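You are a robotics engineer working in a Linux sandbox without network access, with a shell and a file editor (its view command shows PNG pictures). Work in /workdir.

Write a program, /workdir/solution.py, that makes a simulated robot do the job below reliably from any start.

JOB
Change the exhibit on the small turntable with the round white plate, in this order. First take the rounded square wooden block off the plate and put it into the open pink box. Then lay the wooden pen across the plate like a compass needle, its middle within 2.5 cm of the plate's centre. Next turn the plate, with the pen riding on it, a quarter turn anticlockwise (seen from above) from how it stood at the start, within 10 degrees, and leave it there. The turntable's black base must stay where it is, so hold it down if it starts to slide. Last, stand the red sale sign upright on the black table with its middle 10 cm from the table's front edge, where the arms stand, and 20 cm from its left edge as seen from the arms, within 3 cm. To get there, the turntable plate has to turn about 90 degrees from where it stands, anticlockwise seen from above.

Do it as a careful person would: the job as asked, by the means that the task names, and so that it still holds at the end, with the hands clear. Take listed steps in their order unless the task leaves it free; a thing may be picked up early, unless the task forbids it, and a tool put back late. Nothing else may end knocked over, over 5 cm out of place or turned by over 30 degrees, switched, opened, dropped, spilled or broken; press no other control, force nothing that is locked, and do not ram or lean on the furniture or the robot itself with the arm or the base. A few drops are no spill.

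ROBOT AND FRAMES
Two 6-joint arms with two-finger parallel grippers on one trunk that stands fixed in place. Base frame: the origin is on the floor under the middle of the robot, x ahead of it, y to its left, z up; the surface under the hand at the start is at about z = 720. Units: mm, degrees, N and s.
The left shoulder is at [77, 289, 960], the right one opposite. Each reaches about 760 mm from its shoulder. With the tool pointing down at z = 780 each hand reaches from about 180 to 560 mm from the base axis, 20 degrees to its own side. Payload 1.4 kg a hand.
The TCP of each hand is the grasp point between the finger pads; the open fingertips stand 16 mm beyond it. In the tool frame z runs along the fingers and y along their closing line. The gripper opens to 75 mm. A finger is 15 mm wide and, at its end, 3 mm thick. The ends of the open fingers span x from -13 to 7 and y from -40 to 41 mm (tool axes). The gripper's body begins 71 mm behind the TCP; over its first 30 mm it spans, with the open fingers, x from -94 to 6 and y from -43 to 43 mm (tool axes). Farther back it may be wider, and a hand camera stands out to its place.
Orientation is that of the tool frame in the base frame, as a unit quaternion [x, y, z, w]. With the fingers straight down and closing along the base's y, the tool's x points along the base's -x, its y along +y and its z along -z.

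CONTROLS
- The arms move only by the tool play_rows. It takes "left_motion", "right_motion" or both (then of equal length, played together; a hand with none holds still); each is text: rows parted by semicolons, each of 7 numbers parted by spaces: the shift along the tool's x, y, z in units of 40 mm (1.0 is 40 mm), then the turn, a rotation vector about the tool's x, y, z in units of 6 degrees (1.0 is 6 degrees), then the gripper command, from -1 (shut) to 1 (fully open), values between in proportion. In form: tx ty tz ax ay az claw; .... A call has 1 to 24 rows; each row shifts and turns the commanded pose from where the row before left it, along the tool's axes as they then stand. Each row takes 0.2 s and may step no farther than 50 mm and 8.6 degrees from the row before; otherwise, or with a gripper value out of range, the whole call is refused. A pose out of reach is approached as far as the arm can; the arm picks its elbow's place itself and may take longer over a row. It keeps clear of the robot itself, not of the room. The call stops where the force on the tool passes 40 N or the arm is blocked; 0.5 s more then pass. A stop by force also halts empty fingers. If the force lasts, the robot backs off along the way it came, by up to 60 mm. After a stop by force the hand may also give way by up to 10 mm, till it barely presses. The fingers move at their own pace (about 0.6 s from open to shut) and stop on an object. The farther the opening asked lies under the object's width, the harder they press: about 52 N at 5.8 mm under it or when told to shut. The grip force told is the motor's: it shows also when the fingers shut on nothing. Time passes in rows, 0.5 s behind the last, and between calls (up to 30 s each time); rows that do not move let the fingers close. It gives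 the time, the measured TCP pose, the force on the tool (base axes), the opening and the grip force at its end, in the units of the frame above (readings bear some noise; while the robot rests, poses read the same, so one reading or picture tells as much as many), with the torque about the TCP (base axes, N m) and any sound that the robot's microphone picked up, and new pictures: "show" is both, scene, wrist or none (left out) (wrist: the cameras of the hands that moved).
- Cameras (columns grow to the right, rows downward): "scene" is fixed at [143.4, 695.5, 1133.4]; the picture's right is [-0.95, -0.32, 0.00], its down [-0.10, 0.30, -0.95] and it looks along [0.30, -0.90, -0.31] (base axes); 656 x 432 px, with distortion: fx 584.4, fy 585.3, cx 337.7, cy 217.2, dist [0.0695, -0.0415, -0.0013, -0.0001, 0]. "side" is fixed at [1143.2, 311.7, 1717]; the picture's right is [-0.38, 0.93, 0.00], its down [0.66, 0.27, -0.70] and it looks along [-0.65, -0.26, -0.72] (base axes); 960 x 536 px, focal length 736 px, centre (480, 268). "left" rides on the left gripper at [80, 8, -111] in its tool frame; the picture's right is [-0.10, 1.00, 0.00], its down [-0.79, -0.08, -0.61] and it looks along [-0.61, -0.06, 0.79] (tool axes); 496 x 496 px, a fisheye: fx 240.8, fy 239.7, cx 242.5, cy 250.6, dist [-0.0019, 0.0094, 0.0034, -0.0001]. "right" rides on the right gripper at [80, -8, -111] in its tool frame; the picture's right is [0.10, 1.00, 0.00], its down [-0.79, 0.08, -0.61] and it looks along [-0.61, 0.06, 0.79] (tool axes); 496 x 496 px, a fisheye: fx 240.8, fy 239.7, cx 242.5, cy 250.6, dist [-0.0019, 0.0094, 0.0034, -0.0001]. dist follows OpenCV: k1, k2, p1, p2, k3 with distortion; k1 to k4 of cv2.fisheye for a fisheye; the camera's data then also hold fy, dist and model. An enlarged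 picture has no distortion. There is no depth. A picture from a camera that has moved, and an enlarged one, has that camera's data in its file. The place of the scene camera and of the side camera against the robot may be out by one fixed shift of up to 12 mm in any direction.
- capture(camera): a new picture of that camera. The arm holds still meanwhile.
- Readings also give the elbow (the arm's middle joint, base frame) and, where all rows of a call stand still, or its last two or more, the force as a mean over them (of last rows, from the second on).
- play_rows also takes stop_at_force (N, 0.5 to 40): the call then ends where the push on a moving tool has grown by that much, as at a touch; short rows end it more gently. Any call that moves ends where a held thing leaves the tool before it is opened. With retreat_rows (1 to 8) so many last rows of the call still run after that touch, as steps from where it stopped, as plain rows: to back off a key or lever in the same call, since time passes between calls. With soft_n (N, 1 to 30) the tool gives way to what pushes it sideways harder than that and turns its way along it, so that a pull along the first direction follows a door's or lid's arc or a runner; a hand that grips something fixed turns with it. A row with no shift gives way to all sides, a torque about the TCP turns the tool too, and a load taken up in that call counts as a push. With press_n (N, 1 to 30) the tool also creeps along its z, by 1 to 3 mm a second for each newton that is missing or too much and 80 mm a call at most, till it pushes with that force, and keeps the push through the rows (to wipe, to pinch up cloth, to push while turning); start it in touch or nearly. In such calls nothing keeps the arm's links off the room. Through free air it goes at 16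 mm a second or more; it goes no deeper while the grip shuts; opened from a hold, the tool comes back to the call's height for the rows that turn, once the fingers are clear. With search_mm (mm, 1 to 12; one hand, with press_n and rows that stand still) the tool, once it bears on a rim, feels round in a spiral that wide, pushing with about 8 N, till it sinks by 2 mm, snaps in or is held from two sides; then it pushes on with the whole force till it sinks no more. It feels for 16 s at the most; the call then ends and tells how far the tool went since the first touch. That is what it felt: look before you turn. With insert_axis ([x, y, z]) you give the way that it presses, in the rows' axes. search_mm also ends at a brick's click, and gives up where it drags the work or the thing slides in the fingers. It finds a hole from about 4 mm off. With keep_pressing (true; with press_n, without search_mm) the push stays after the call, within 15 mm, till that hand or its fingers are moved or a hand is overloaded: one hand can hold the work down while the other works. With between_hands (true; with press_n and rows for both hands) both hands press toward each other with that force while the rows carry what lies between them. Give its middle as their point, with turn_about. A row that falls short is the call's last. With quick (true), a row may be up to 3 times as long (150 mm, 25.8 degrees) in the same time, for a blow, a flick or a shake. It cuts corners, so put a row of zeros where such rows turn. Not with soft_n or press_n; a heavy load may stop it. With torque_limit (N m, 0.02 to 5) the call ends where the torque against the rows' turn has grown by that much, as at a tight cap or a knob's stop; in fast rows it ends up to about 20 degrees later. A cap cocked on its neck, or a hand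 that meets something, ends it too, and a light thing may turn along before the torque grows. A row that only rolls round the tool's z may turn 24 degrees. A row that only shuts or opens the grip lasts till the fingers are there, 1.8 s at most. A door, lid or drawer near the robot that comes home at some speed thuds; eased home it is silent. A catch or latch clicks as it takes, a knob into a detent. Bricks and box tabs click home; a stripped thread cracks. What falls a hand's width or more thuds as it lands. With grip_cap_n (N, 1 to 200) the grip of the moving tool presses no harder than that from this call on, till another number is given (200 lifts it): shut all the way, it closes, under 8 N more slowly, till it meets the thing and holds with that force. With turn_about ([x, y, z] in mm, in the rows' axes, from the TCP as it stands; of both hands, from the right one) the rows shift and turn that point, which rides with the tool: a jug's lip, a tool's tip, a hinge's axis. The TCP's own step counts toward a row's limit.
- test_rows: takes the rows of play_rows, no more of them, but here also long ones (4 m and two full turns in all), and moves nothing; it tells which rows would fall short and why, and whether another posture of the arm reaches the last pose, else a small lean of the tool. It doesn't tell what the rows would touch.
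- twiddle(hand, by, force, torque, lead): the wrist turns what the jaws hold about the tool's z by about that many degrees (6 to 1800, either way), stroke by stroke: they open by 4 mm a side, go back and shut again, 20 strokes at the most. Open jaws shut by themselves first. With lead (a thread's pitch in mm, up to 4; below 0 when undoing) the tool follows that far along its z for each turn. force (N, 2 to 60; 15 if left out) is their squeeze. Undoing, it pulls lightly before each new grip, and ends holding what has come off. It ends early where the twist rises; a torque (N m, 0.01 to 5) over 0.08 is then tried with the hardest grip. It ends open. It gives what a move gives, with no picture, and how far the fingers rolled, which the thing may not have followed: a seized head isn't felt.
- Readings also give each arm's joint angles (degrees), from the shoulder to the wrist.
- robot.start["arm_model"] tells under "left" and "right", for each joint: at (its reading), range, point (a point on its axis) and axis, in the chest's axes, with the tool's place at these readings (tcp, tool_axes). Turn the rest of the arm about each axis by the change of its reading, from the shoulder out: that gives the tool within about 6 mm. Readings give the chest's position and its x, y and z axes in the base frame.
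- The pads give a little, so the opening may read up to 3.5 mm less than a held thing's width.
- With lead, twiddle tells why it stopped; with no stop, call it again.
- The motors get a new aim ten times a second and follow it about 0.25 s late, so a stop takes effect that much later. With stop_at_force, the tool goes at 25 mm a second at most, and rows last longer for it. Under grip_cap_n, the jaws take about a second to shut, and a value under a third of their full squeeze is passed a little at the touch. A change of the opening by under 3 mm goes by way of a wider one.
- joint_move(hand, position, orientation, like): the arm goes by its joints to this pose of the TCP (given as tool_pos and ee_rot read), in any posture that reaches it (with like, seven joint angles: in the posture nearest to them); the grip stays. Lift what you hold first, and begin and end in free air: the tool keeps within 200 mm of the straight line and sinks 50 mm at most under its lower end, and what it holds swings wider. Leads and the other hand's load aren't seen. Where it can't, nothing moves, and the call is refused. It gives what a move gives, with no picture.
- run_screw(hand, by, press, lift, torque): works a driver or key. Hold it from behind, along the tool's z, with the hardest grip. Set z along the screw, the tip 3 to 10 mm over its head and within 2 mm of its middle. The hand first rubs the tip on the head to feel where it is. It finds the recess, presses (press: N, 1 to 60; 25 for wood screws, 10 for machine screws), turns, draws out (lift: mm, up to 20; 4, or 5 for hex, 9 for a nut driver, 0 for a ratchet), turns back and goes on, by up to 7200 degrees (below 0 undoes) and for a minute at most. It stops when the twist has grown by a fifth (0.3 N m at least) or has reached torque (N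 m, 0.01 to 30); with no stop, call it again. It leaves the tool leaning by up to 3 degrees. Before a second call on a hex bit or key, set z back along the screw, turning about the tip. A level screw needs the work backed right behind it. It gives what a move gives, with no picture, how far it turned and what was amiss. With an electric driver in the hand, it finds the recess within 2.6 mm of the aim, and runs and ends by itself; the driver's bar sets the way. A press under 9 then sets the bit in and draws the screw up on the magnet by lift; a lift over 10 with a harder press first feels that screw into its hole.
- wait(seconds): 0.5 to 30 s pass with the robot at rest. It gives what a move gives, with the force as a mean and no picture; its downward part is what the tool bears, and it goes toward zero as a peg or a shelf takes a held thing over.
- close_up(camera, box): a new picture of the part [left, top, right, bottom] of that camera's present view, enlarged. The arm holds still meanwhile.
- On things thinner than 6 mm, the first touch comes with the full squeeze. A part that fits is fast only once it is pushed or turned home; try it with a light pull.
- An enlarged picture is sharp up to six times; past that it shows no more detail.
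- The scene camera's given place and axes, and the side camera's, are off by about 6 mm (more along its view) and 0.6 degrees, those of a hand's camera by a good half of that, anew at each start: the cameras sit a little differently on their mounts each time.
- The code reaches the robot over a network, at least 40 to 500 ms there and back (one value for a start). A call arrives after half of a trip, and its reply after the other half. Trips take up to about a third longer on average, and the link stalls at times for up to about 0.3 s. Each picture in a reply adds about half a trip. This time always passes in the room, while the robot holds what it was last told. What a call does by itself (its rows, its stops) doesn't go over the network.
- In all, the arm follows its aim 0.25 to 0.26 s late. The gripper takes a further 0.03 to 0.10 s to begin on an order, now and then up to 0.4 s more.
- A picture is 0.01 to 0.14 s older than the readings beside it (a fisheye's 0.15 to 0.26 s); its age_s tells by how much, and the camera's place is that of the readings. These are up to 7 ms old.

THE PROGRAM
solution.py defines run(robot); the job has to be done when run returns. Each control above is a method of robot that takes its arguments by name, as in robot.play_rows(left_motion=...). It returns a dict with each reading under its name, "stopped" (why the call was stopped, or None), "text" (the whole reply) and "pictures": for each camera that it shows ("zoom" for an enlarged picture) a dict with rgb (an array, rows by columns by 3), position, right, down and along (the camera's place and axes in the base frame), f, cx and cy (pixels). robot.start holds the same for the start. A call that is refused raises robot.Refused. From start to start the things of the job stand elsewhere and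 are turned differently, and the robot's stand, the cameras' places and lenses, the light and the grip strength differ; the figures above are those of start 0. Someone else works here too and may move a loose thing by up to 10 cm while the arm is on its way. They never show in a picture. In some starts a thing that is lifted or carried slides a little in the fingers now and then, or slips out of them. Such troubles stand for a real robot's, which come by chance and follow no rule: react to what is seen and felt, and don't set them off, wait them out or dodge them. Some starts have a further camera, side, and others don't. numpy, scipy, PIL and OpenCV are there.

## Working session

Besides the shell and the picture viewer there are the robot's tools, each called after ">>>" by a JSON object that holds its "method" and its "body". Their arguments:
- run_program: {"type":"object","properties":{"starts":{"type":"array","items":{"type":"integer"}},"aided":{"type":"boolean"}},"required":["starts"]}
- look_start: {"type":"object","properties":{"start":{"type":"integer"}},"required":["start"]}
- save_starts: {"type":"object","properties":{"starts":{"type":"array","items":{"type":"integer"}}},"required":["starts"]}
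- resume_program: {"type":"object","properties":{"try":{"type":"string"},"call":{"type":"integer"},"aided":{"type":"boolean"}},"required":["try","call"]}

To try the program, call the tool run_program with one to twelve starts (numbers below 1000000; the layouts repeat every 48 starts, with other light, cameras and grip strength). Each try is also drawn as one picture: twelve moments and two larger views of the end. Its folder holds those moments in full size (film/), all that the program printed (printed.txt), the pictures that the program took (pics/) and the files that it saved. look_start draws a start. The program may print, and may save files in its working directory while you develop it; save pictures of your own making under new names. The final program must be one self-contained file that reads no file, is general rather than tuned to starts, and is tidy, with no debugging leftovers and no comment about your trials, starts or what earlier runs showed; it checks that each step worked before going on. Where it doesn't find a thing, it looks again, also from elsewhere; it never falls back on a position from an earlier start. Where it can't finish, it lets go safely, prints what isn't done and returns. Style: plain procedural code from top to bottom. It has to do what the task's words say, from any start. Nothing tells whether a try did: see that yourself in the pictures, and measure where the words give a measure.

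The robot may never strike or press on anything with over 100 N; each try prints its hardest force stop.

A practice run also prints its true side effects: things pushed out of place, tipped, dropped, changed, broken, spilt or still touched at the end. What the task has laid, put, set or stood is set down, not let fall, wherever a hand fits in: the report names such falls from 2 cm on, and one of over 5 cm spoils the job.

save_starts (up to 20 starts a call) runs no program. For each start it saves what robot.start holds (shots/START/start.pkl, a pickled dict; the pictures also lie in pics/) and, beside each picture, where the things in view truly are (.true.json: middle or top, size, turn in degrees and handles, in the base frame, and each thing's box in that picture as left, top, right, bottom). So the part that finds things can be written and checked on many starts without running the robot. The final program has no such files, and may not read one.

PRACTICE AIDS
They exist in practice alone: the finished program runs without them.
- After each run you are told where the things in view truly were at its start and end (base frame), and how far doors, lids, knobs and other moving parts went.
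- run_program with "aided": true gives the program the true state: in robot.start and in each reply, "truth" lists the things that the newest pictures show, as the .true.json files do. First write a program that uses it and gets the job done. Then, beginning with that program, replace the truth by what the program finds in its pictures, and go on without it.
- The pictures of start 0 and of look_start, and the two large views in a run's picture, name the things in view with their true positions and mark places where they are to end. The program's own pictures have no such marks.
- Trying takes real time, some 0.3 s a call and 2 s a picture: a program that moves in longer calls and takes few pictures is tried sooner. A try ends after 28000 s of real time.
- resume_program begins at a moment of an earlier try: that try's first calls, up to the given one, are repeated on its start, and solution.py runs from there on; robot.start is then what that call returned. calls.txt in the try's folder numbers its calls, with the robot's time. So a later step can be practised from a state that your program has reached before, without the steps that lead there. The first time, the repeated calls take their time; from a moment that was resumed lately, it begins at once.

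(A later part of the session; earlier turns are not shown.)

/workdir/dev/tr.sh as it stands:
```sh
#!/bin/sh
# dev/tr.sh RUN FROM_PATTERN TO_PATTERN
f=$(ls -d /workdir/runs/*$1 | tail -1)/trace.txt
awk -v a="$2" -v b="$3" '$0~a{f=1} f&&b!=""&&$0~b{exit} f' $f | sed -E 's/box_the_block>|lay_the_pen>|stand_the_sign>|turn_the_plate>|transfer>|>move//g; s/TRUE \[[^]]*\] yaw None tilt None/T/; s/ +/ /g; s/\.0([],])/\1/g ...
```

>>> {"method": "run_program", "body": {"starts": [26,46,33,60,61,62,63,64,65,66,67,68], "aided": true}}

```text
start 26: the program ran to its end; ended at 190 s after 130 calls; force stops 0; side effects: none; picture: runs/017_start26/film.png
truly, at the start (base frame, mm): wooden soap bar middle [430.0, -110.0, 782.0], turned -90.0 degrees; gift box top [333.0, -340.0, 724.0], turned 159.0 degrees; wooden pen middle [316.0, 102.0, 741.0], turned 0.0 degrees; show turntable top top [430.0, -100.0, 762.0], turned -90.0 degrees; turntable plate middle [430.0, -100.0, 758.0], turned to 0.0 degrees (shut 0.0, open 360.0); sale sign middle [641.0, -66.0, 805.0], turned -90.0 degrees; display table front strip top [355.0, -350.0, 720.0], turned -90.0 degrees; show turntable middle [411.0, -100.0, 736.0], turned -90.0 degrees; turntable key middle [318.0, -100.0, 745.0], slid to -0.0 (shut 0.0, open 3.0); gift box middle [333.0, -340.0, 746.0], turned 159.0 degrees; near case latch middle [683.0, -374.0, 888.0], turned to 176.0 degrees (shut 0.0, open 176.0)
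truly, at the end (base frame, mm): wooden soap bar middle [333.0, -342.0, 743.0], turned 177.0 degrees; gift box top [333.0, -340.0, 724.0], turned 159.0 degrees; wooden pen middle [427.0, -98.0, 783.0], turned 40.0 degrees; show turntable top top [430.0, -100.0, 762.0], turned 2.0 degrees; turntable plate middle [430.0, -100.0, 758.0], turned to 91.6 degrees (shut 0.0, open 360.0); sale sign middle [318.0, 120.0, 805.0], turned -89.0 degrees; display table front strip top [355.0, -350.0, 720.0], turned -90.0 degrees; show turntable middle [411.0, -100.0, 736.0], turned -90.0 degrees; gift box middle [333.0, -340.0, 746.0], turned 159.0 degrees; turntable key middle [318.0, -100.0, 745.0], slid to -0.0 (shut 0.0, open 3.0); near case latch middle [683.0, -374.0, 888.0], turned to 176.0 degrees (shut 0.0, open 176.0)
truly, parts that move: turntable plate turns from 0 (shut) to 360 (open) degrees: 0 at the start, -4.8 to 91.6 on the way, 91.6 at the end; turntable key slides from 0 (shut) to 3 (open) mm: -0 at the start, -0 to -0 on the way, -0 at the end; near case latch turns from 0 (shut) to 176 (open) degrees: 176 at the start, 176 to 176 on the way, 176 at the end
done
calls 130 pictures 32 cpu 15

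start 46: the program ran to its end; ended at 218 s after 141 calls; force stops 0; side effects: none; picture: runs/017_start46/film.png
truly, at the start (base frame, mm): wooden soap bar middle [430.0, -10.0, 782.0], turned -90.0 degrees; gift box top [382.0, -197.0, 724.0], turned -16.0 degrees; wooden pen middle [338.0, 178.0, 741.0], turned 0.0 degrees; show turntable top top [430.0, 0.0, 762.0], turned -90.0 degrees; turntable plate middle [430.0, 0.0, 758.0], turned to 0.0 degrees (shut 0.0, open 360.0); sale sign middle [648.0, 206.0, 805.0], turned -90.0 degrees; display table front strip top [355.0, -250.0, 720.0], turned -90.0 degrees; show turntable middle [411.0, 0.0, 736.0], turned -90.0 degrees; turntable key middle [318.0, 0.0, 745.0], slid to -0.0 (shut 0.0, open 3.0); gift box middle [382.0, -197.0, 746.0], turned -16.0 degrees
truly, at the end (base frame, mm): wooden soap bar middle [379.0, -199.0, 743.0], turned -172.0 degrees; gift box top [382.0, -197.0, 724.0], turned -16.0 degrees; wooden pen middle [431.0, 0.0, 783.0], turned 47.0 degrees; show turntable top top [430.0, 0.0, 762.0], turned 0.0 degrees; turntable plate middle [430.0, 0.0, 758.0], turned to 90.1 degrees (shut 0.0, open 360.0); sale sign middle [321.0, 216.0, 805.0], turned -90.0 degrees; display table front strip top [355.0, -250.0, 720.0], turned -90.0 degrees; show turntable middle [411.0, 0.0, 736.0], turned -90.0 degrees; gift box middle [382.0, -197.0, 746.0], turned -16.0 degrees; near case latch middle [683.0, -274.0, 888.0], turned to 176.0 degrees (shut 0.0, open 176.0); turntable key middle [318.0, 0.0, 745.0], slid to -0.0 (shut 0.0, open 3.0); near stay arm middle [538.0, -644.0, 982.0], turned to -0.0 degrees (shut -4.0, open 175.0); wooden perfume bottle middle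 [656.0, -604.0, 928.0], turned 92.0 degrees; large wooden spanner middle [737.0, -468.0, 931.0], turned 1.0 degrees
truly, parts that move: turntable plate turns from 0 (shut) to 360 (open) degrees: 0 at the start, -6.9 to 90.1 on the way, 90.1 at the end; turntable key slides from 0 (shut) to 3 (open) mm: -0 at the start, -0 to -0 on the way, -0 at the end; near case latch turns from 0 (shut) to 176 (open) degrees: 176 at the start, 176 to 176 on the way, 176 at the end; near stay arm turns from -4 (shut) to 175 (open) degrees: -0 at the start, -0 to -0 on the way, -0 at the end
setback: the sign isn't at its place
done
calls 141 pictures 35 cpu 16

start 33: the program ran to its end; ended at 184 s after 118 calls; force stops 0; side effects: none; picture: runs/017_start33/film.png
truly, at the start (base frame, mm): wooden soap bar middle [430.0, -60.0, 782.0], turned -90.0 degrees; gift box top [393.0, -312.0, 724.0], turned 43.0 degrees; wooden pen middle [313.0, 208.0, 741.0], turned 0.0 degrees; show turntable top top [430.0, -50.0, 762.0], turned -90.0 degrees; turntable plate middle [430.0, -50.0, 758.0], turned to 0.0 degrees (shut 0.0, open 360.0); sale sign middle [595.0, 18.0, 805.0], turned -90.0 degrees; display table front strip top [355.0, -300.0, 720.0], turned -90.0 degrees; show turntable middle [411.0, -50.0, 736.0], turned -90.0 degrees; turntable key middle [318.0, -50.0, 745.0], slid to -0.0 (shut 0.0, open 3.0); gift box middle [393.0, -312.0, 746.0], turned 43.0 degrees; near case latch middle [683.0, -324.0, 888.0], turned to 176.0 degrees (shut 0.0, open 176.0)
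truly, at the end (base frame, mm): wooden soap bar middle [399.0, -314.0, 743.0], turned 178.0 degrees; gift box top [401.0, -313.0, 724.0], turned 43.0 degrees; wooden pen middle [432.0, -49.0, 783.0], turned 156.0 degrees; show turntable top top [430.0, -50.0, 762.0], turned 2.0 degrees; turntable plate middle [430.0, -50.0, 758.0], turned to 91.7 degrees (shut 0.0, open 360.0); sale sign middle [315.0, 169.0, 805.0], turned -88.0 degrees; display table front strip top [355.0, -300.0, 720.0], turned -90.0 degrees; show turntable middle [411.0, -50.0, 736.0], turned -90.0 degrees; gift box middle [401.0, -313.0, 746.0], turned 43.0 degrees; turntable key middle [318.0, -50.0, 745.0], slid to -0.0 (shut 0.0, open 3.0); near case latch middle [683.0, -324.0, 888.0], turned to 176.0 degrees (shut 0.0, open 176.0); near stay arm middle [538.0, -694.0, 982.0], turned to -0.0 degrees (shut -4.0, open 175.0)
truly, parts that move: turntable plate turns from 0 (shut) to 360 (open) degrees: 0 at the start, -4.4 to 91.7 on the way, 91.7 at the end; turntable key slides from 0 (shut) to 3 (open) mm: -0 at the start, -0 to -0 on the way, -0 at the end; near case latch turns from 0 (shut) to 176 (open) degrees: 176 at the start, 176 to 176 on the way, 176 at the end; near stay arm turns from -4 (shut) to 175 (open) degrees: -0 at the start, -0 to -0 on the way, -0 at the end
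done
calls 118 pictures 31 cpu 14

start 60: the program ran to its end; ended at 224 s after 147 calls; force stops 0; side effects: none; picture: runs/017_start60/film.png
truly, at the start (base frame, mm): wooden soap bar middle [430.0, -60.0, 782.0], turned -90.0 degrees; gift box top [313.0, -284.0, 724.0], turned -88.0 degrees; wooden pen middle [333.0, 181.0, 741.0], turned 0.0 degrees; show turntable top top [430.0, -50.0, 762.0], turned -90.0 degrees; turntable plate middle [430.0, -50.0, 758.0], turned to 0.0 degrees (shut 0.0, open 360.0); sale sign middle [579.0, 38.0, 805.0], turned -90.0 degrees; display table front strip top [355.0, -300.0, 720.0], turned -90.0 degrees; show turntable middle [411.0, -50.0, 736.0], turned -90.0 degrees; turntable key middle [318.0, -50.0, 745.0], slid to -0.0 (shut 0.0, open 3.0); gift box middle [313.0, -284.0, 746.0], turned -88.0 degrees; near case latch middle [683.0, -324.0, 888.0], turned to 176.0 degrees (shut 0.0, open 176.0)
truly, at the end (base frame, mm): wooden soap bar middle [309.0, -284.0, 743.0], turned 179.0 degrees; gift box top [313.0, -284.0, 724.0], turned -88.0 degrees; wooden pen middle [431.0, -48.0, 783.0], turned 40.0 degrees; show turntable top top [430.0, -50.0, 762.0], turned -1.0 degrees; turntable plate middle [430.0, -50.0, 758.0], turned to 88.8 degrees (shut 0.0, open 360.0); sale sign middle [306.0, 174.0, 805.0], turned -90.0 degrees; display table front strip top [355.0, -300.0, 720.0], turned -90.0 degrees; show turntable middle [411.0, -50.0, 736.0], turned -90.0 degrees; gift box middle [313.0, -284.0, 746.0], turned -88.0 degrees; turntable key middle [318.0, -50.0, 745.0], slid to -0.0 (shut 0.0, open 3.0); near case latch middle [683.0, -324.0, 888.0], turned to 176.0 degrees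 (shut 0.0, open 176.0); near stay arm middle [538.0, -694.0, 982.0], turned to -0.0 degrees (shut -4.0, open 175.0)
truly, parts that move: turntable plate turns from 0 (shut) to 360 (open) degrees: 0 at the start, -6.4 to 90.1 on the way, 88.8 at the end; turntable key slides from 0 (shut) to 3 (open) mm: -0 at the start, -0 to -0 on the way, -0 at the end; near case latch turns from 0 (shut) to 176 (open) degrees: 176 at the start, 176 to 176 on the way, 176 at the end; near stay arm turns from -4 (shut) to 175 (open) degrees: -0 at the start, -0 to -0 on the way, -0 at the end
setback: the sign isn't at its place
done
calls 147 pictures 36 cpu 17

start 61: the program ran to its end; ended at 279 s after 153 calls; force stops 0; side effects: none; picture: runs/017_start61/film.png
truly, at the start (base frame, mm): wooden soap bar middle [430.0, -110.0, 782.0], turned -90.0 degrees; gift box top [408.0, -314.0, 724.0], turned 78.0 degrees; wooden pen middle [349.0, 183.0, 741.0], turned 0.0 degrees; show turntable top top [430.0, -100.0, 762.0], turned -90.0 degrees; turntable plate middle [430.0, -100.0, 758.0], turned to 0.0 degrees (shut 0.0, open 360.0); sale sign middle [603.0, 53.0, 805.0], turned -90.0 degrees; display table front strip top [355.0, -350.0, 720.0], turned -90.0 degrees; show turntable middle [411.0, -100.0, 736.0], turned -90.0 degrees; turntable key middle [318.0, -100.0, 745.0], slid to -0.0 (shut 0.0, open 3.0); gift box middle [408.0, -314.0, 746.0], turned 78.0 degrees
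truly, at the end (base frame, mm): wooden soap bar middle [403.0, -315.0, 743.0], turned 180.0 degrees; gift box top [408.0, -314.0, 724.0], turned 78.0 degrees; wooden pen middle [409.0, -75.0, 770.0], turned 37.0 degrees; show turntable top top [430.0, -100.0, 762.0], turned -1.0 degrees; turntable plate middle [430.0, -100.0, 758.0], turned to 89.4 degrees (shut 0.0, open 360.0); sale sign middle [311.0, 121.0, 805.0], turned -90.0 degrees; display table front strip top [355.0, -350.0, 720.0], turned -90.0 degrees; show turntable middle [411.0, -100.0, 736.0], turned -90.0 degrees; gift box middle [408.0, -314.0, 746.0], turned 78.0 degrees; turntable key middle [318.0, -100.0, 745.0], slid to -0.0 (shut 0.0, open 3.0); near case latch middle [683.0, -374.0, 888.0], turned to 176.0 degrees (shut 0.0, open 176.0)
truly, parts that move: turntable plate turns from 0 (shut) to 360 (open) degrees: 0 at the start, -2.5 to 89.4 on the way, 89.4 at the end; turntable key slides from 0 (shut) to 3 (open) mm: -0 at the start, -0 to -0 on the way, -0 at the end; near case latch turns from 0 (shut) to 176 (open) degrees: 176 at the start, 176 to 176 on the way, 176 at the end
setback: the sign isn't at its place
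done
calls 153 pictures 37 cpu 17

start 62: the program ran to its end; ended at 217 s after 127 calls; force stops 0; side effects: none; picture: runs/017_start62/film.png
truly, at the start (base frame, mm): wooden soap bar middle [430.0, -60.0, 782.0], turned -90.0 degrees; gift box top [413.0, -389.0, 724.0], turned -103.0 degrees; wooden pen middle [341.0, 133.0, 741.0], turned 0.0 degrees; show turntable top top [430.0, -50.0, 762.0], turned -90.0 degrees; turntable plate middle [430.0, -50.0, 758.0], turned to 0.0 degrees (shut 0.0, open 360.0); sale sign middle [668.0, 180.0, 805.0], turned -90.0 degrees; display table front strip top [355.0, -300.0, 720.0], turned -90.0 degrees; show turntable middle [411.0, -50.0, 736.0], turned -90.0 degrees; turntable key middle [318.0, -50.0, 745.0], slid to -0.0 (shut 0.0, open 3.0); gift box middle [413.0, -389.0, 746.0], turned -103.0 degrees; near case latch middle [683.0, -324.0, 888.0], turned to 176.0 degrees (shut 0.0, open 176.0)
truly, at the end (base frame, mm): wooden soap bar middle [413.0, -390.0, 743.0], turned 173.0 degrees; gift box top [413.0, -389.0, 724.0], turned -103.0 degrees; wooden pen middle [428.0, -49.0, 783.0], turned 48.0 degrees; show turntable top top [430.0, -50.0, 762.0], turned 0.0 degrees; turntable plate middle [430.0, -50.0, 758.0], turned to 90.0 degrees (shut 0.0, open 360.0); sale sign middle [316.0, 177.0, 805.0], turned -89.0 degrees; display table front strip top [355.0, -300.0, 720.0], turned -90.0 degrees; show turntable middle [411.0, -50.0, 736.0], turned -90.0 degrees; gift box middle [413.0, -389.0, 746.0], turned -103.0 degrees; turntable key middle [318.0, -50.0, 745.0], slid to -0.0 (shut 0.0, open 3.0); near case latch middle [683.0, -324.0, 888.0], turned to 176.0 degrees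 (shut 0.0, open 176.0); near stay arm middle [538.0, -694.0, 982.0], turned to -0.0 degrees (shut -4.0, open 175.0)
truly, parts that move: turntable plate turns from 0 (shut) to 360 (open) degrees: 0 at the start, -1.9 to 90.1 on the way, 90 at the end; turntable key slides from 0 (shut) to 3 (open) mm: -0 at the start, -0 to -0 on the way, -0 at the end; near case latch turns from 0 (shut) to 176 (open) degrees: 176 at the start, 176 to 176 on the way, 176 at the end; near stay arm turns from -4 (shut) to 175 (open) degrees: -0 at the start, -0 to -0 on the way, -0 at the end
done
calls 127 pictures 34 cpu 16

start 63: the program ran to its end; ended at 221 s after 130 calls; force stops 0; side effects: none; picture: runs/017_start63/film.png
truly, at the start (base frame, mm): wooden soap bar middle [430.0, -60.0, 782.0], turned -90.0 degrees; gift box top [348.0, -297.0, 724.0], turned -134.0 degrees; wooden pen middle [471.0, 125.0, 741.0], turned 0.0 degrees; show turntable top top [430.0, -50.0, 762.0], turned -90.0 degrees; turntable plate middle [430.0, -50.0, 758.0], turned to 0.0 degrees (shut 0.0, open 360.0); sale sign middle [704.0, -64.0, 805.0], turned -90.0 degrees; display table front strip top [355.0, -300.0, 720.0], turned -90.0 degrees; show turntable middle [411.0, -50.0, 736.0], turned -90.0 degrees; gift box middle [348.0, -297.0, 746.0], turned -134.0 degrees; turntable key middle [318.0, -50.0, 745.0], slid to -0.0 (shut 0.0, open 3.0); near case latch middle [683.0, -324.0, 888.0], turned to 176.0 degrees (shut 0.0, open 176.0)
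truly, at the end (base frame, mm): wooden soap bar middle [344.0, -299.0, 743.0], turned -178.0 degrees; gift box top [348.0, -297.0, 724.0], turned -134.0 degrees; wooden pen middle [428.0, -51.0, 783.0], turned 45.0 degrees; show turntable top top [430.0, -50.0, 762.0], turned 0.0 degrees; turntable plate middle [430.0, -50.0, 758.0], turned to 89.7 degrees (shut 0.0, open 360.0); sale sign middle [323.0, 160.0, 805.0], turned -84.0 degrees; display table front strip top [355.0, -300.0, 720.0], turned -90.0 degrees; show turntable middle [411.0, -50.0, 736.0], turned -90.0 degrees; gift box middle [348.0, -297.0, 746.0], turned -134.0 degrees; turntable key middle [318.0, -50.0, 745.0], slid to -0.0 (shut 0.0, open 3.0); near case latch middle [683.0, -324.0, 888.0], turned to 176.0 degrees (shut 0.0, open 176.0); near stay arm middle [538.0, -694.0, 982.0], turned to -0.0 degrees (shut -4.0, open 175.0)
truly, parts that move: turntable plate turns from 0 (shut) to 360 (open) degrees: 0 at the start, -6.2 to 89.7 on the way, 89.7 at the end; turntable key slides from 0 (shut) to 3 (open) mm: -0 at the start, -0 to -0 on the way, -0 at the end; near case latch turns from 0 (shut) to 176 (open) degrees: 176 at the start, 176 to 176 on the way, 176 at the end; near stay arm turns from -4 (shut) to 175 (open) degrees: -0 at the start, -0 to -0 on the way, -0 at the end; far case latch turns from 0 (shut) to 176 (open) degrees: 176 at the start, 176 to 176 on the way, 176 at the end
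done
calls 130 pictures 33 cpu 16

start 64: the program ran to its end; ended at 183 s after 124 calls; force stops 0; side effects: none; picture: runs/017_start64/film.png
truly, at the start (base frame, mm): wooden soap bar middle [430.0, -60.0, 782.0], turned -90.0 degrees; gift box top [387.0, -414.0, 724.0], turned 83.0 degrees; wooden pen middle [487.0, 151.0, 741.0], turned 0.0 degrees; show turntable top top [430.0, -50.0, 762.0], turned -90.0 degrees; turntable plate middle [430.0, -50.0, 758.0], turned to 0.0 degrees (shut 0.0, open 360.0); sale sign middle [651.0, 28.0, 805.0], turned -90.0 degrees; display table front strip top [355.0, -300.0, 720.0], turned -90.0 degrees; show turntable middle [411.0, -50.0, 736.0], turned -90.0 degrees; turntable key middle [318.0, -50.0, 745.0], slid to -0.0 (shut 0.0, open 3.0); gift box middle [387.0, -414.0, 746.0], turned 83.0 degrees; near case latch middle [683.0, -324.0, 888.0], turned to 176.0 degrees (shut 0.0, open 176.0)
truly, at the end (base frame, mm): wooden soap bar middle [385.0, -415.0, 743.0], turned 169.0 degrees; gift box top [387.0, -414.0, 724.0], turned 83.0 degrees; wooden pen middle [429.0, -52.0, 783.0], turned 49.0 degrees; show turntable top top [430.0, -50.0, 762.0], turned 1.0 degrees; turntable plate middle [430.0, -50.0, 758.0], turned to 90.6 degrees (shut 0.0, open 360.0); sale sign middle [311.0, 186.0, 805.0], turned -86.0 degrees; display table front strip top [355.0, -300.0, 720.0], turned -90.0 degrees; show turntable middle [411.0, -50.0, 736.0], turned -90.0 degrees; gift box middle [387.0, -414.0, 746.0], turned 83.0 degrees; turntable key middle [318.0, -50.0, 745.0], slid to -0.0 (shut 0.0, open 3.0); near case latch middle [683.0, -324.0, 888.0], turned to 176.0 degrees (shut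 0.0, open 176.0); near stay arm middle [538.0, -694.0, 982.0], turned to -0.0 degrees (shut -4.0, open 175.0)
truly, parts that move: turntable plate turns from 0 (shut) to 360 (open) degrees: 0 at the start, -6.6 to 91 on the way, 90.6 at the end; turntable key slides from 0 (shut) to 3 (open) mm: -0 at the start, -0 to -0 on the way, -0 at the end; near case latch turns from 0 (shut) to 176 (open) degrees: 176 at the start, 176 to 176 on the way, 176 at the end; near stay arm turns from -4 (shut) to 175 (open) degrees: -0 at the start, -0 to -0 on the way, -0 at the end
done
calls 124 pictures 33 cpu 15

start 65: the program ran to its end; ended at 47 s after 27 calls; force stops 0; side effects: none; picture: runs/017_start65/film.png
truly, at the start (base frame, mm): wooden soap bar middle [430.0, -60.0, 782.0], turned -90.0 degrees; gift box top [317.0, -342.0, 724.0], turned -72.0 degrees; wooden pen middle [494.0, 130.0, 741.0], turned 0.0 degrees; show turntable top top [430.0, -50.0, 762.0], turned -90.0 degrees; turntable plate middle [430.0, -50.0, 758.0], turned to 0.0 degrees (shut 0.0, open 360.0); sale sign middle [613.0, -75.0, 805.0], turned -90.0 degrees; display table front strip top [355.0, -300.0, 720.0], turned -90.0 degrees; show turntable middle [411.0, -50.0, 736.0], turned -90.0 degrees; turntable key middle [318.0, -50.0, 745.0], slid to -0.0 (shut 0.0, open 3.0); gift box middle [317.0, -342.0, 746.0], turned -72.0 degrees; near case latch middle [683.0, -324.0, 888.0], turned to 176.0 degrees (shut 0.0, open 176.0)
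truly, at the end (base frame, mm): wooden soap bar middle [425.0, -14.0, 782.0], turned -86.0 degrees; gift box top [317.0, -342.0, 724.0], turned -72.0 degrees; wooden pen middle [494.0, 130.0, 741.0], turned 0.0 degrees; show turntable top top [430.0, -50.0, 762.0], turned -90.0 degrees; turntable plate middle [430.0, -50.0, 758.0], turned to -0.0 degrees (shut 0.0, open 360.0); sale sign middle [613.0, -75.0, 805.0], turned -90.0 degrees; display table front strip top [355.0, -300.0, 720.0], turned -90.0 degrees; show turntable middle [411.0, -50.0, 736.0], turned -90.0 degrees; gift box middle [317.0, -342.0, 746.0], turned -72.0 degrees; turntable key middle [318.0, -50.0, 745.0], slid to -0.0 (shut 0.0, open 3.0); near case latch middle [683.0, -324.0, 888.0], turned to 176.0 degrees (shut 0.0, open 176.0); near stay arm middle [538.0, -694.0, 982.0], turned to -0.0 degrees (shut -4.0, open 175.0)
truly, parts that move: turntable plate turns from 0 (shut) to 360 (open) degrees: 0 at the start, 0 to 0 on the way, -0 at the end; turntable key slides from 0 (shut) to 3 (open) mm: -0 at the start, -0 to -0 on the way, -0 at the end; near case latch turns from 0 (shut) to 176 (open) degrees: 176 at the start, 176 to 176 on the way, 176 at the end; near stay arm turns from -4 (shut) to 175 (open) degrees: -0 at the start, -0 to -0 on the way, -0 at the end
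setback: the fingers missed the block
setback: neither arm has a clear way to the block
setback: neither arm has a clear way to the block
setback: neither arm has a clear way to the block
setback: neither arm has a clear way to the block
not done: box the block, lay the pen, turn the plate, stand the sign, check the exhibit
calls 27 pictures 11 cpu 7

start 66: the program ran to its end; ended at 207 s after 136 calls; force stops 0; side effects: none; picture: runs/017_start66/film.png
truly, at the start (base frame, mm): wooden soap bar middle [430.0, -110.0, 782.0], turned -90.0 degrees; gift box top [332.0, -276.0, 724.0], turned -171.0 degrees; wooden pen middle [483.0, 169.0, 741.0], turned 0.0 degrees; show turntable top top [430.0, -100.0, 762.0], turned -90.0 degrees; turntable plate middle [430.0, -100.0, 758.0], turned to 0.0 degrees (shut 0.0, open 360.0); sale sign middle [638.0, 51.0, 805.0], turned -90.0 degrees; display table front strip top [355.0, -350.0, 720.0], turned -90.0 degrees; show turntable middle [411.0, -100.0, 736.0], turned -90.0 degrees; turntable key middle [318.0, -100.0, 745.0], slid to -0.0 (shut 0.0, open 3.0); gift box middle [332.0, -276.0, 746.0], turned -171.0 degrees
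truly, at the end (base frame, mm): wooden soap bar middle [329.0, -283.0, 743.0], turned -179.0 degrees; gift box top [332.0, -278.0, 724.0], turned -171.0 degrees; wooden pen middle [407.0, -100.0, 770.0], turned 61.0 degrees; show turntable top top [430.0, -100.0, 762.0], turned 0.0 degrees; turntable plate middle [430.0, -100.0, 758.0], turned to 89.6 degrees (shut 0.0, open 360.0); sale sign middle [308.0, 123.0, 805.0], turned -90.0 degrees; display table front strip top [355.0, -350.0, 720.0], turned -90.0 degrees; show turntable middle [411.0, -100.0, 736.0], turned -90.0 degrees; gift box middle [332.0, -278.0, 746.0], turned -171.0 degrees; turntable key middle [318.0, -100.0, 745.0], slid to -0.0 (shut 0.0, open 3.0); near case latch middle [683.0, -374.0, 888.0], turned to 176.0 degrees (shut 0.0, open 176.0)
truly, parts that move: turntable plate turns from 0 (shut) to 360 (open) degrees: 0 at the start, -8 to 89.6 on the way, 89.6 at the end; turntable key slides from 0 (shut) to 3 (open) mm: -0 at the start, -0 to -0 on the way, -0 at the end; near case latch turns from 0 (shut) to 176 (open) degrees: 176 at the start, 176 to 176 on the way, 176 at the end
setback: the fingers missed the pen
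no print match
done
calls 136 pictures 34 cpu 20

start 67: the program ran to its end; ended at 236 s after 140 calls; force stops 0; side effects: none; picture: runs/017_start67/film.png
truly, at the start (base frame, mm): wooden soap bar middle [430.0, -10.0, 782.0], turned -90.0 degrees; gift box top [439.0, -303.0, 724.0], turned -92.0 degrees; wooden pen middle [412.0, 140.0, 741.0], turned 0.0 degrees; show turntable top top [430.0, 0.0, 762.0], turned -90.0 degrees; turntable plate middle [430.0, 0.0, 758.0], turned to 0.0 degrees (shut 0.0, open 360.0); sale sign middle [569.0, 215.0, 805.0], turned -90.0 degrees; display table front strip top [355.0, -250.0, 720.0], turned -90.0 degrees; show turntable middle [411.0, 0.0, 736.0], turned -90.0 degrees; turntable key middle [318.0, 0.0, 745.0], slid to -0.0 (shut 0.0, open 3.0); gift box middle [439.0, -303.0, 746.0], turned -92.0 degrees; near case latch middle [683.0, -274.0, 888.0], turned to 176.0 degrees (shut 0.0, open 176.0)
truly, at the end (base frame, mm): wooden soap bar middle [441.0, -306.0, 743.0], turned 180.0 degrees; gift box top [439.0, -303.0, 724.0], turned -92.0 degrees; wooden pen middle [427.0, -1.0, 783.0], turned 41.0 degrees; show turntable top top [430.0, 0.0, 762.0], turned 1.0 degrees; turntable plate middle [430.0, 0.0, 758.0], turned to 91.0 degrees (shut 0.0, open 360.0); sale sign middle [317.0, 220.0, 805.0], turned -90.0 degrees; display table front strip top [355.0, -250.0, 720.0], turned -90.0 degrees; show turntable middle [411.0, 0.0, 736.0], turned -90.0 degrees; gift box middle [439.0, -303.0, 746.0], turned -92.0 degrees; near case latch middle [683.0, -274.0, 888.0], turned to 176.0 degrees (shut 0.0, open 176.0); turntable key middle [318.0, 0.0, 745.0], slid to -0.0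 (shut 0.0, open 3.0); near stay arm middle [538.0, -644.0, 982.0], turned to -0.0 degrees (shut -4.0, open 175.0); wooden perfume bottle middle [656.0, -604.0, 928.0], turned 92.0 degrees; large wooden spanner middle [737.0, -468.0, 931.0], turned 1.0 degrees
truly, parts that move: turntable plate turns from 0 (shut) to 360 (open) degrees: 0 at the start, -7 to 91 on the way, 91 at the end; turntable key slides from 0 (shut) to 3 (open) mm: -0 at the start, -0 to -0 on the way, -0 at the end; near case latch turns from 0 (shut) to 176 (open) degrees: 176 at the start, 176 to 176 on the way, 176 at the end; near stay arm turns from -4 (shut) to 175 (open) degrees: -0 at the start, -0 to -0 on the way, -0 at the end
setback: the sign isn't at its place
done
calls 140 pictures 35 cpu 16

start 68: the program ran to its end; ended at 242 s after 165 calls; force stops 0; side effects: none; picture: runs/017_start68/film.png
truly, at the start (base frame, mm): wooden soap bar middle [480.0, -110.0, 782.0], turned -90.0 degrees; gift box top [454.0, -396.0, 724.0], turned -62.0 degrees; wooden pen middle [402.0, 202.0, 741.0], turned 0.0 degrees; show turntable top top [480.0, -100.0, 762.0], turned -90.0 degrees; turntable plate middle [480.0, -100.0, 758.0], turned to 0.0 degrees (shut 0.0, open 360.0); sale sign middle [592.0, 112.0, 805.0], turned -90.0 degrees; display table front strip top [405.0, -350.0, 720.0], turned -90.0 degrees; show turntable middle [461.0, -100.0, 736.0], turned -90.0 degrees; turntable key middle [368.0, -100.0, 745.0], slid to -0.0 (shut 0.0, open 3.0); gift box middle [454.0, -396.0, 746.0], turned -62.0 degrees; near case latch middle [733.0, -374.0, 888.0], turned to 176.0 degrees (shut 0.0, open 176.0)
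truly, at the end (base frame, mm): wooden soap bar middle [457.0, -398.0, 743.0], turned 172.0 degrees; gift box top [456.0, -397.0, 724.0], turned -62.0 degrees; wooden pen middle [477.0, -100.0, 783.0], turned 49.0 degrees; show turntable top top [480.0, -100.0, 762.0], turned 0.0 degrees; turntable plate middle [480.0, -100.0, 758.0], turned to 90.1 degrees (shut 0.0, open 360.0); sale sign middle [363.0, 132.0, 805.0], turned -89.0 degrees; display table front strip top [405.0, -350.0, 720.0], turned -90.0 degrees; show turntable middle [461.0, -100.0, 736.0], turned -90.0 degrees; gift box middle [456.0, -397.0, 746.0], turned -62.0 degrees; turntable key middle [368.0, -100.0, 745.0], slid to -0.0 (shut 0.0, open 3.0); near case latch middle [733.0, -374.0, 888.0], turned to 176.0 degrees (shut 0.0, open 176.0)
truly, parts that move: turntable plate turns from 0 (shut) to 360 (open) degrees: 0 at the start, -8.9 to 90.1 on the way, 90.1 at the end; turntable key slides from 0 (shut) to 3 (open) mm: -0 at the start, -0 to -0 on the way, -0 at the end; near case latch turns from 0 (shut) to 176 (open) degrees: 176 at the start, 176 to 176 on the way, 176 at the end; near stay arm turns from -4 (shut) to 175 (open) degrees: -0 at the start, -0 to -0 on the way, -0 at the end
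setback: the sign isn't at its place
done
calls 165 pictures 37 cpu 18
```

```bash
cd /workdir && dev/tr.sh 017_start61 'lay_the_pen' 'stand_the_sign' | cut -c1-280; dev/tr.sh 017_start61 'check_the' '' | cut -c1-280; echo; echo; dev/tr.sh 017_start65 'survey' '' | cut -c1-280
```

```text
33-33 r find>take_over>park>travel 1 [ 320 -310 980] y0 p15 err [0.1 0.4 0.8] 0.5 gap 36.0 F [ 0 0 -2]34 L; plate q0.97 at [463.1 -78.4 762. ] T 0.5; pen q0.98 at [359.4 190. 720. ] yaw 6 tilt 0 TRUE [349, 183, 741] yaw 0.0 tilt 0 ; level [ 0.9 -0.3 -2.1]
35-36 l pick_up>advance 10 [348 189 834] y6 p25 err [-0.7 0.4 -0. ] 0.7 gap 75.0 F [-3 3 0]
37 L; plate q0.99 at [455. -83. 762.] T 0.5; pen q0.96 at [351.9 188.9 720. ] yaw 5 tilt 0 TRUE [349, 183, 741] yaw 0.0 tilt 0 ; level [ 0.5 -0.1 -1.3]
38-39 l pick_up 1 [352 189 787] y5 p20 err [ 0.2 -0.2 0.1] 0.3 gap 51.3 F [0 0 2]
40-40 l pick_up 1 [352 189 762] y5 p20 err [-1.4 -0.3 0.3] 0.2 gap 51.3 F [ 0 -1 2]
42-42 l pick_up 1 [350 188 801] y5 p19 err [ 0.9 0.2 -0.9] 0.3 gap 6.0 F [ 0 0 -4]
43 L; held q0.89/0.90 [352.2 190.4 759.1] yaw 6 tilt 0 change [-0.6 1.3 -0. 0. 0. 0.3] TRUE ([350, 184, 779], 0, 2); plate q0.99 at [456.5 -82.1 762. ] T 0.5; level [ 1.7 -0.4 -1.3]
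44-45 l carry>advance 16 [454 -83 833] y-44 p19 err [ 0.2 1.1 -1.9] 0.3 gap 6.0 F [ 4 -4 -1]
46 L; held q0.88/0.91 [456.5 -81.1 790.1] yaw -44 tilt 0 change [ 0.1 -0.2 0. 0. -0. -0.1] TRUE ([456, -84, 805], -49, 1); plate q0.96 at [431.1 -97.5 762. ] T 0.5; level [-3.7 -0.8 -1.5]
47-48 l carry>advance 2 [429 -98 833] y-47 p19 err [ 0.4 0.2 -0.2] 0.4 gap 6.0 F [ 2 -4 -1]
49 L; held q0.91/0.92 [431.5 -97.1 791.8] yaw -47 tilt 0 change [-0.3 0.2 0. -0. 0. -0. ] TRUE ([429, -103, 812], -53, 1); plate q1.00 at [431.7 -92.5 762. ] T 0.5; level [-4.1 -1.1 -1.6]
50-51 l set_down 1 [429 -93 817] y-47 p19 err [ 0.6 -0.3 0.8] 0.2 gap 6.0 F [-1 1 0]
52-52 l set_down>lower 1 [429 -93 813] y-47 p19 err [-0.1 0.5 -1.3] 0.3 gap 6.0 F [ 1 -1 1]
53-53 l set_down>lower 1 [429 -93 807] y-47 p19 err [ 0.6 -0.1 -0.4] 0.3 gap 6.0 F [ 6 -5 1]
54-54 l set_down>lower 1 [429 -93 801] y-47 p19 err [-0.6 -1.2 2.3] 0.6 gap 6.0 F [ 4 -5 1]
55-55 l set_down>lower 1 [429 -93 799] y-47 p19 err [ 0.9 -0. 4. ] 0.2 gap 6.0 F [-6 6 2]
56-56 l set_down>lower 1 [429 -93 798] y-47 p19 err [ 0.1 -0.3 4.4] 0.1 gap 6.0 F [-4 3 4]
58-58 l set_down 1 [428 -91 881] y-47 p20 err [ -2.6 2.5 -12.3] 1.2 gap 36.0 F [-9 10 -2]
59-60 l inspect_exhibit>read_plate>travel 1 [450 -85 894] y-45 p25 err [-2.3 0.6 1.7] 0.2 gap 36.0 F [-1 2 -2]
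61 L; plate q0.93 at [431.5 -95.5 762. ] T 0.1; pen q0.93 at [440.7 -87. 774.9] yaw -47 tilt 103 TRUE [455, -79, 770] yaw -53.0 tilt 103 ; level [-1.8 -0.6 -2. ]
 print -0.5
63-64 l inspect_exhibit>read_plate>travel 1 [450 -85 894] y-45 p25 err [-1. 2.4 -3.3] 0.9 gap 36.0 F [-3 1 1]
65 L; plate q0.92 at [433.2 -93.9 762. ] T 0.1; pen q0.93 at [442.3 -85.5 774.9] yaw -47 tilt 103 TRUE [455, -79, 770] yaw -53.0 tilt 103 ; level [-1.7 -0.7 -2.1]
 print -0.5
68-68 l push_plate_round>travel 1 [483 -44 838] y-47 p20 err [ 3.6 -1.1 2. ] 0.7 gap 0.0 F [-4 3 0]
69-70 l push_plate_round 1 [483 -44 784] y-47 p20 err [-0.9 1.3 -0.8] 0.5 gap 0.0 F [-6 4 1]
71-71 l push_plate_round 1 [482 -43 770] y-46 p20 err [ 3.2 -2.5 7.4] 1.3 gap 0.0 F [ 1 -1 3]
72-72 l push_plate_round 16 [382 -42 778] y-47 p20 err [-1.5 1.9 0.3] 0.7 gap 0.0 F [ 3 -2 1]
73-73 l push_plate_round 1 [381 -40 855] y-47 p19 err [-0.3 -0.1 -8.8] 0.5 gap 0.0 F [-1 0 -3]
74-75 l inspect_exhibit>read_plate>travel 1 [450 -85 894] y-45 p25 err [-1.4 0. -1.4] 0.3 gap 0.0 F [-2 3 0]
76 L; plate q0.92 at [432.1 -94.9 762. ] T 81.9; pen q0.89 at [423.7 -86.8 774.9] yaw 35 tilt 103 TRUE [412, -72, 770] yaw 29.0 tilt 103 ; level [-1.2 -0.6 -1.8]
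 print 81.0
79-79 l push_plate_round>travel 1 [391 -35 838] y-47 p20 err [ 1.2 -2.4 1.5] 0.3 gap 0.0 F [ 2 -2 0]
80-80 l push_plate_round 1 [391 -35 784] y-47 p20 err [-0.3 1. -1.5] 0.3 gap 0.0 F [0 0 2]
81-81 l push_plate_round 1 [391 -34 770] y-46 p20 err [ 0.2 -0.1 8.1] 0.1 gap 0.0 F [ 1 -1 7]
82-82 l push_plate_round 2 [383 -42 778] y-47 p20 err [ 1.9 2.1 -0.1] 0.7 gap 0.0 F [ 2 -1 5]
83-83 l push_plate_round 1 [383 -42 778] y-47 p20 err [-0.9 -0.1 0.2] 0.2 gap 0.0 F [-1 2 5]
84-84 l push_plate_round 1 [382 -42 855] y-47 p20 err [-1. -0.2 -9.6] 0.4 gap 0.0 F [ 0 -1 -2]
85-86 l inspect_exhibit>read_plate>travel 1 [450 -85 894] y-45 p25 err [ 0.4 1.6 -0.7] 0.3 gap 0.0 F [10 -9 1]
87 L; plate q0.94 at [433.3 -94. 762. ] T 89.4; pen q0.89 at [423.7 -87.3 774.9] yaw 42 tilt 103 TRUE [409, -75, 770] yaw 37.0 tilt 103 ; level [-2. -0.6 -1.8]
 print 88.5

147-148 l check_the_exhibit>inspect_exhibit>read_plate>travel 1 [450 -85 894] y-45 p25 err [ 0.9 -0.5 -0.5] 0.4 gap 0.0 F [-3 2 0]149 L; plate q0.93 at [432.8 -94.4 762. ] T 89.4; pen q0.89 at [423.1 -87.7 774.9] yaw 42 tilt 103 TRUE [409, -75, 770] yaw 37.0 tilt 103 ; level [-1.
 print 88.5
152-152 l clear_hands>let_go 1 [448 -83 969] y-45 p24 err [-13.8 13.3 -9.4] 0.3 gap 75.0 F [ 0 0 -2]
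153-153 l clear_hands>park>travel 1 [320 310 980] y0 p15 err [-0.2 0.1 -0.6] 0.6 gap 75.0 F [1 0 2]
## done



1-1 r survey>travel 1 [ 340 -260 950] y0 p8 err [ 1.7 0.4 -1.7] 0.2 gap 75.0 F [4 0 0]2 L; plate q0.89 at [414.5 -50.9 762. ] T 0.0; box q0.85 at [ 323.6 -344.5 720. ] yaw 112 tilt 0 TRUE [317, -342, 746] yaw -72.0 tilt 0 ; level [-3.6 2. 3.3]
3-3 r survey>park>travel 1 [ 320 -310 980] y0 p15 err [-0.9 -0.4 1.1] 0.2 gap 75.0 F [6 2 3]
4-4 l survey>travel 1 [335 220 980] y0 p3 err [-0.6 1. -1.1] 0.4 gap 75.0 F [ 0 -1 -1]
5 L; plate q0.99 at [409.7 -46.7 762. ] T 0.0; table q0.97 at [217.4 384.7 720. ] yaw -4 tilt 0; pen q0.98 at [488.9 126.1 720. ] yaw -3 tilt 0 TRUE [494, 130, 741] yaw 0.0 tilt 0 ; sign q0.69 at [587.7 -86. 720. ] yaw 92 tilt 0 TRUE [613, -75, 805] yaw -90.0 tilt 0 ; level [-4. 
6-6 l survey>travel 1 [380 150 990] y0 p50 err [-1.3 0. -0.3] 0.5 gap 75.0 F [ 3 -2 2]
7 L; plate q0.99 at [423.3 -46.7 762. ] T 0.0; level [-3.4 -3.6 0.1]
8-9 l survey>read_plate>travel 1 [423 -46 894] y-44 p25 err [-0.3 1.1 -2.9] 0.4 gap 75.0 F [ 4 -3 1]
10 L; plate q0.98 at [429. -47.2 762. ] T 0.0; block q0.81 at [430.6 -59.6 762. ] yaw 85 tilt 0 TRUE [430, -60, 782] yaw -90.0 tilt 0 ; level [-4.7 -2.5 1.6]
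12-12 l find>take_over>park>travel 1 [320 310 980] y0 p15 err [-0.6 1.2 0.9] 0.1 gap 75.0 F [ 0 0 -2]
13 L; plate q0.88 at [412.5 -55.3 762. ] T 0.0; block q0.75 at [419. -58.2 762. ] yaw 102 tilt 0 TRUE [430, -60, 782] yaw -90.0 tilt 0 ; level [-2.6 2.9 3. ]
14-15 r pick_up>advance 15 [419 -59 878] y102 p5 err [-1.3 0.4 0.3] 0.5 gap 75.0 F [-4 -4 0]
16 L; plate q0.92 at [429.1 -35.4 762. ] T 0.0; block q0.86 at [429.7 -43.2 762. ] yaw -86 tilt 0 TRUE [430, -60, 782] yaw -90.0 tilt 0 ; level [-3.6 -0.9 4.2]
17-18 r pick_up 1 [430 -42 828] y94 p5 err [-1.7 -1. -1.6] 0.6 gap 38.0 F [2 2 1]
19-19 r pick_up 1 [430 -42 803] y94 p5 err [0.5 0.1 1.4] 0.3 gap 38.0 F [-1 1 1]
## setback: the fingers missed the block
22-22 r clear_hands>let_go 1 [430 -42 882] y94 p5 err [-0. -1.2 -2.1] 0.4 gap 30.0 F [ 1 2 -1]
23-23 r clear_hands>park>travel 1 [ 320 -310 980] y0 p15 err [0.4 1.6 0.9] 0.3 gap 30.0 F [4 0 2]
24 L; plate q0.87 at [412.9 -56.2 762. ] T -0.0; block q0.84 at [435.8 22.4 720. ] yaw 98 tilt 0 TRUE [425, -14, 782] yaw -86.0 tilt 0 ; level [-3.5 2.8 3.2]
## setback: neither arm has a clear way to the block
25 L; plate q0.87 at [412.8 -56. 762. ] T -0.0; block q0.83 at [435.4 22.4 720. ] yaw 98 tilt 0 TRUE [425, -14, 782] yaw -86.0 tilt 0 ; level [-4. 2.8 3.2]
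## setback: neither arm has a clear way to the block
26 L; plate q0.87 at [412.7 -56. 762. ] T -0.0; block q0.81 at [436.1 23. 720. ] yaw 98 tilt 0 TRUE [425, -14, 782] yaw -86.0 tilt 0 ; level [-4.5 2.9 3.2]
## setback: neither arm has a clear way to the block
27 L; plate q0.87 at [412.7 -56. 762. ] T -0.0; block q0.82 at [436.2 22.7 720. ] yaw 97 tilt 0 TRUE [425, -14, 782] yaw -86.0 tilt 0 ; level [-4.7 3. 3.2]
## setback: neither arm has a clear way to the block
## not done: box the block, lay the pen, turn the plate, stand the sign, check the exhibit
```

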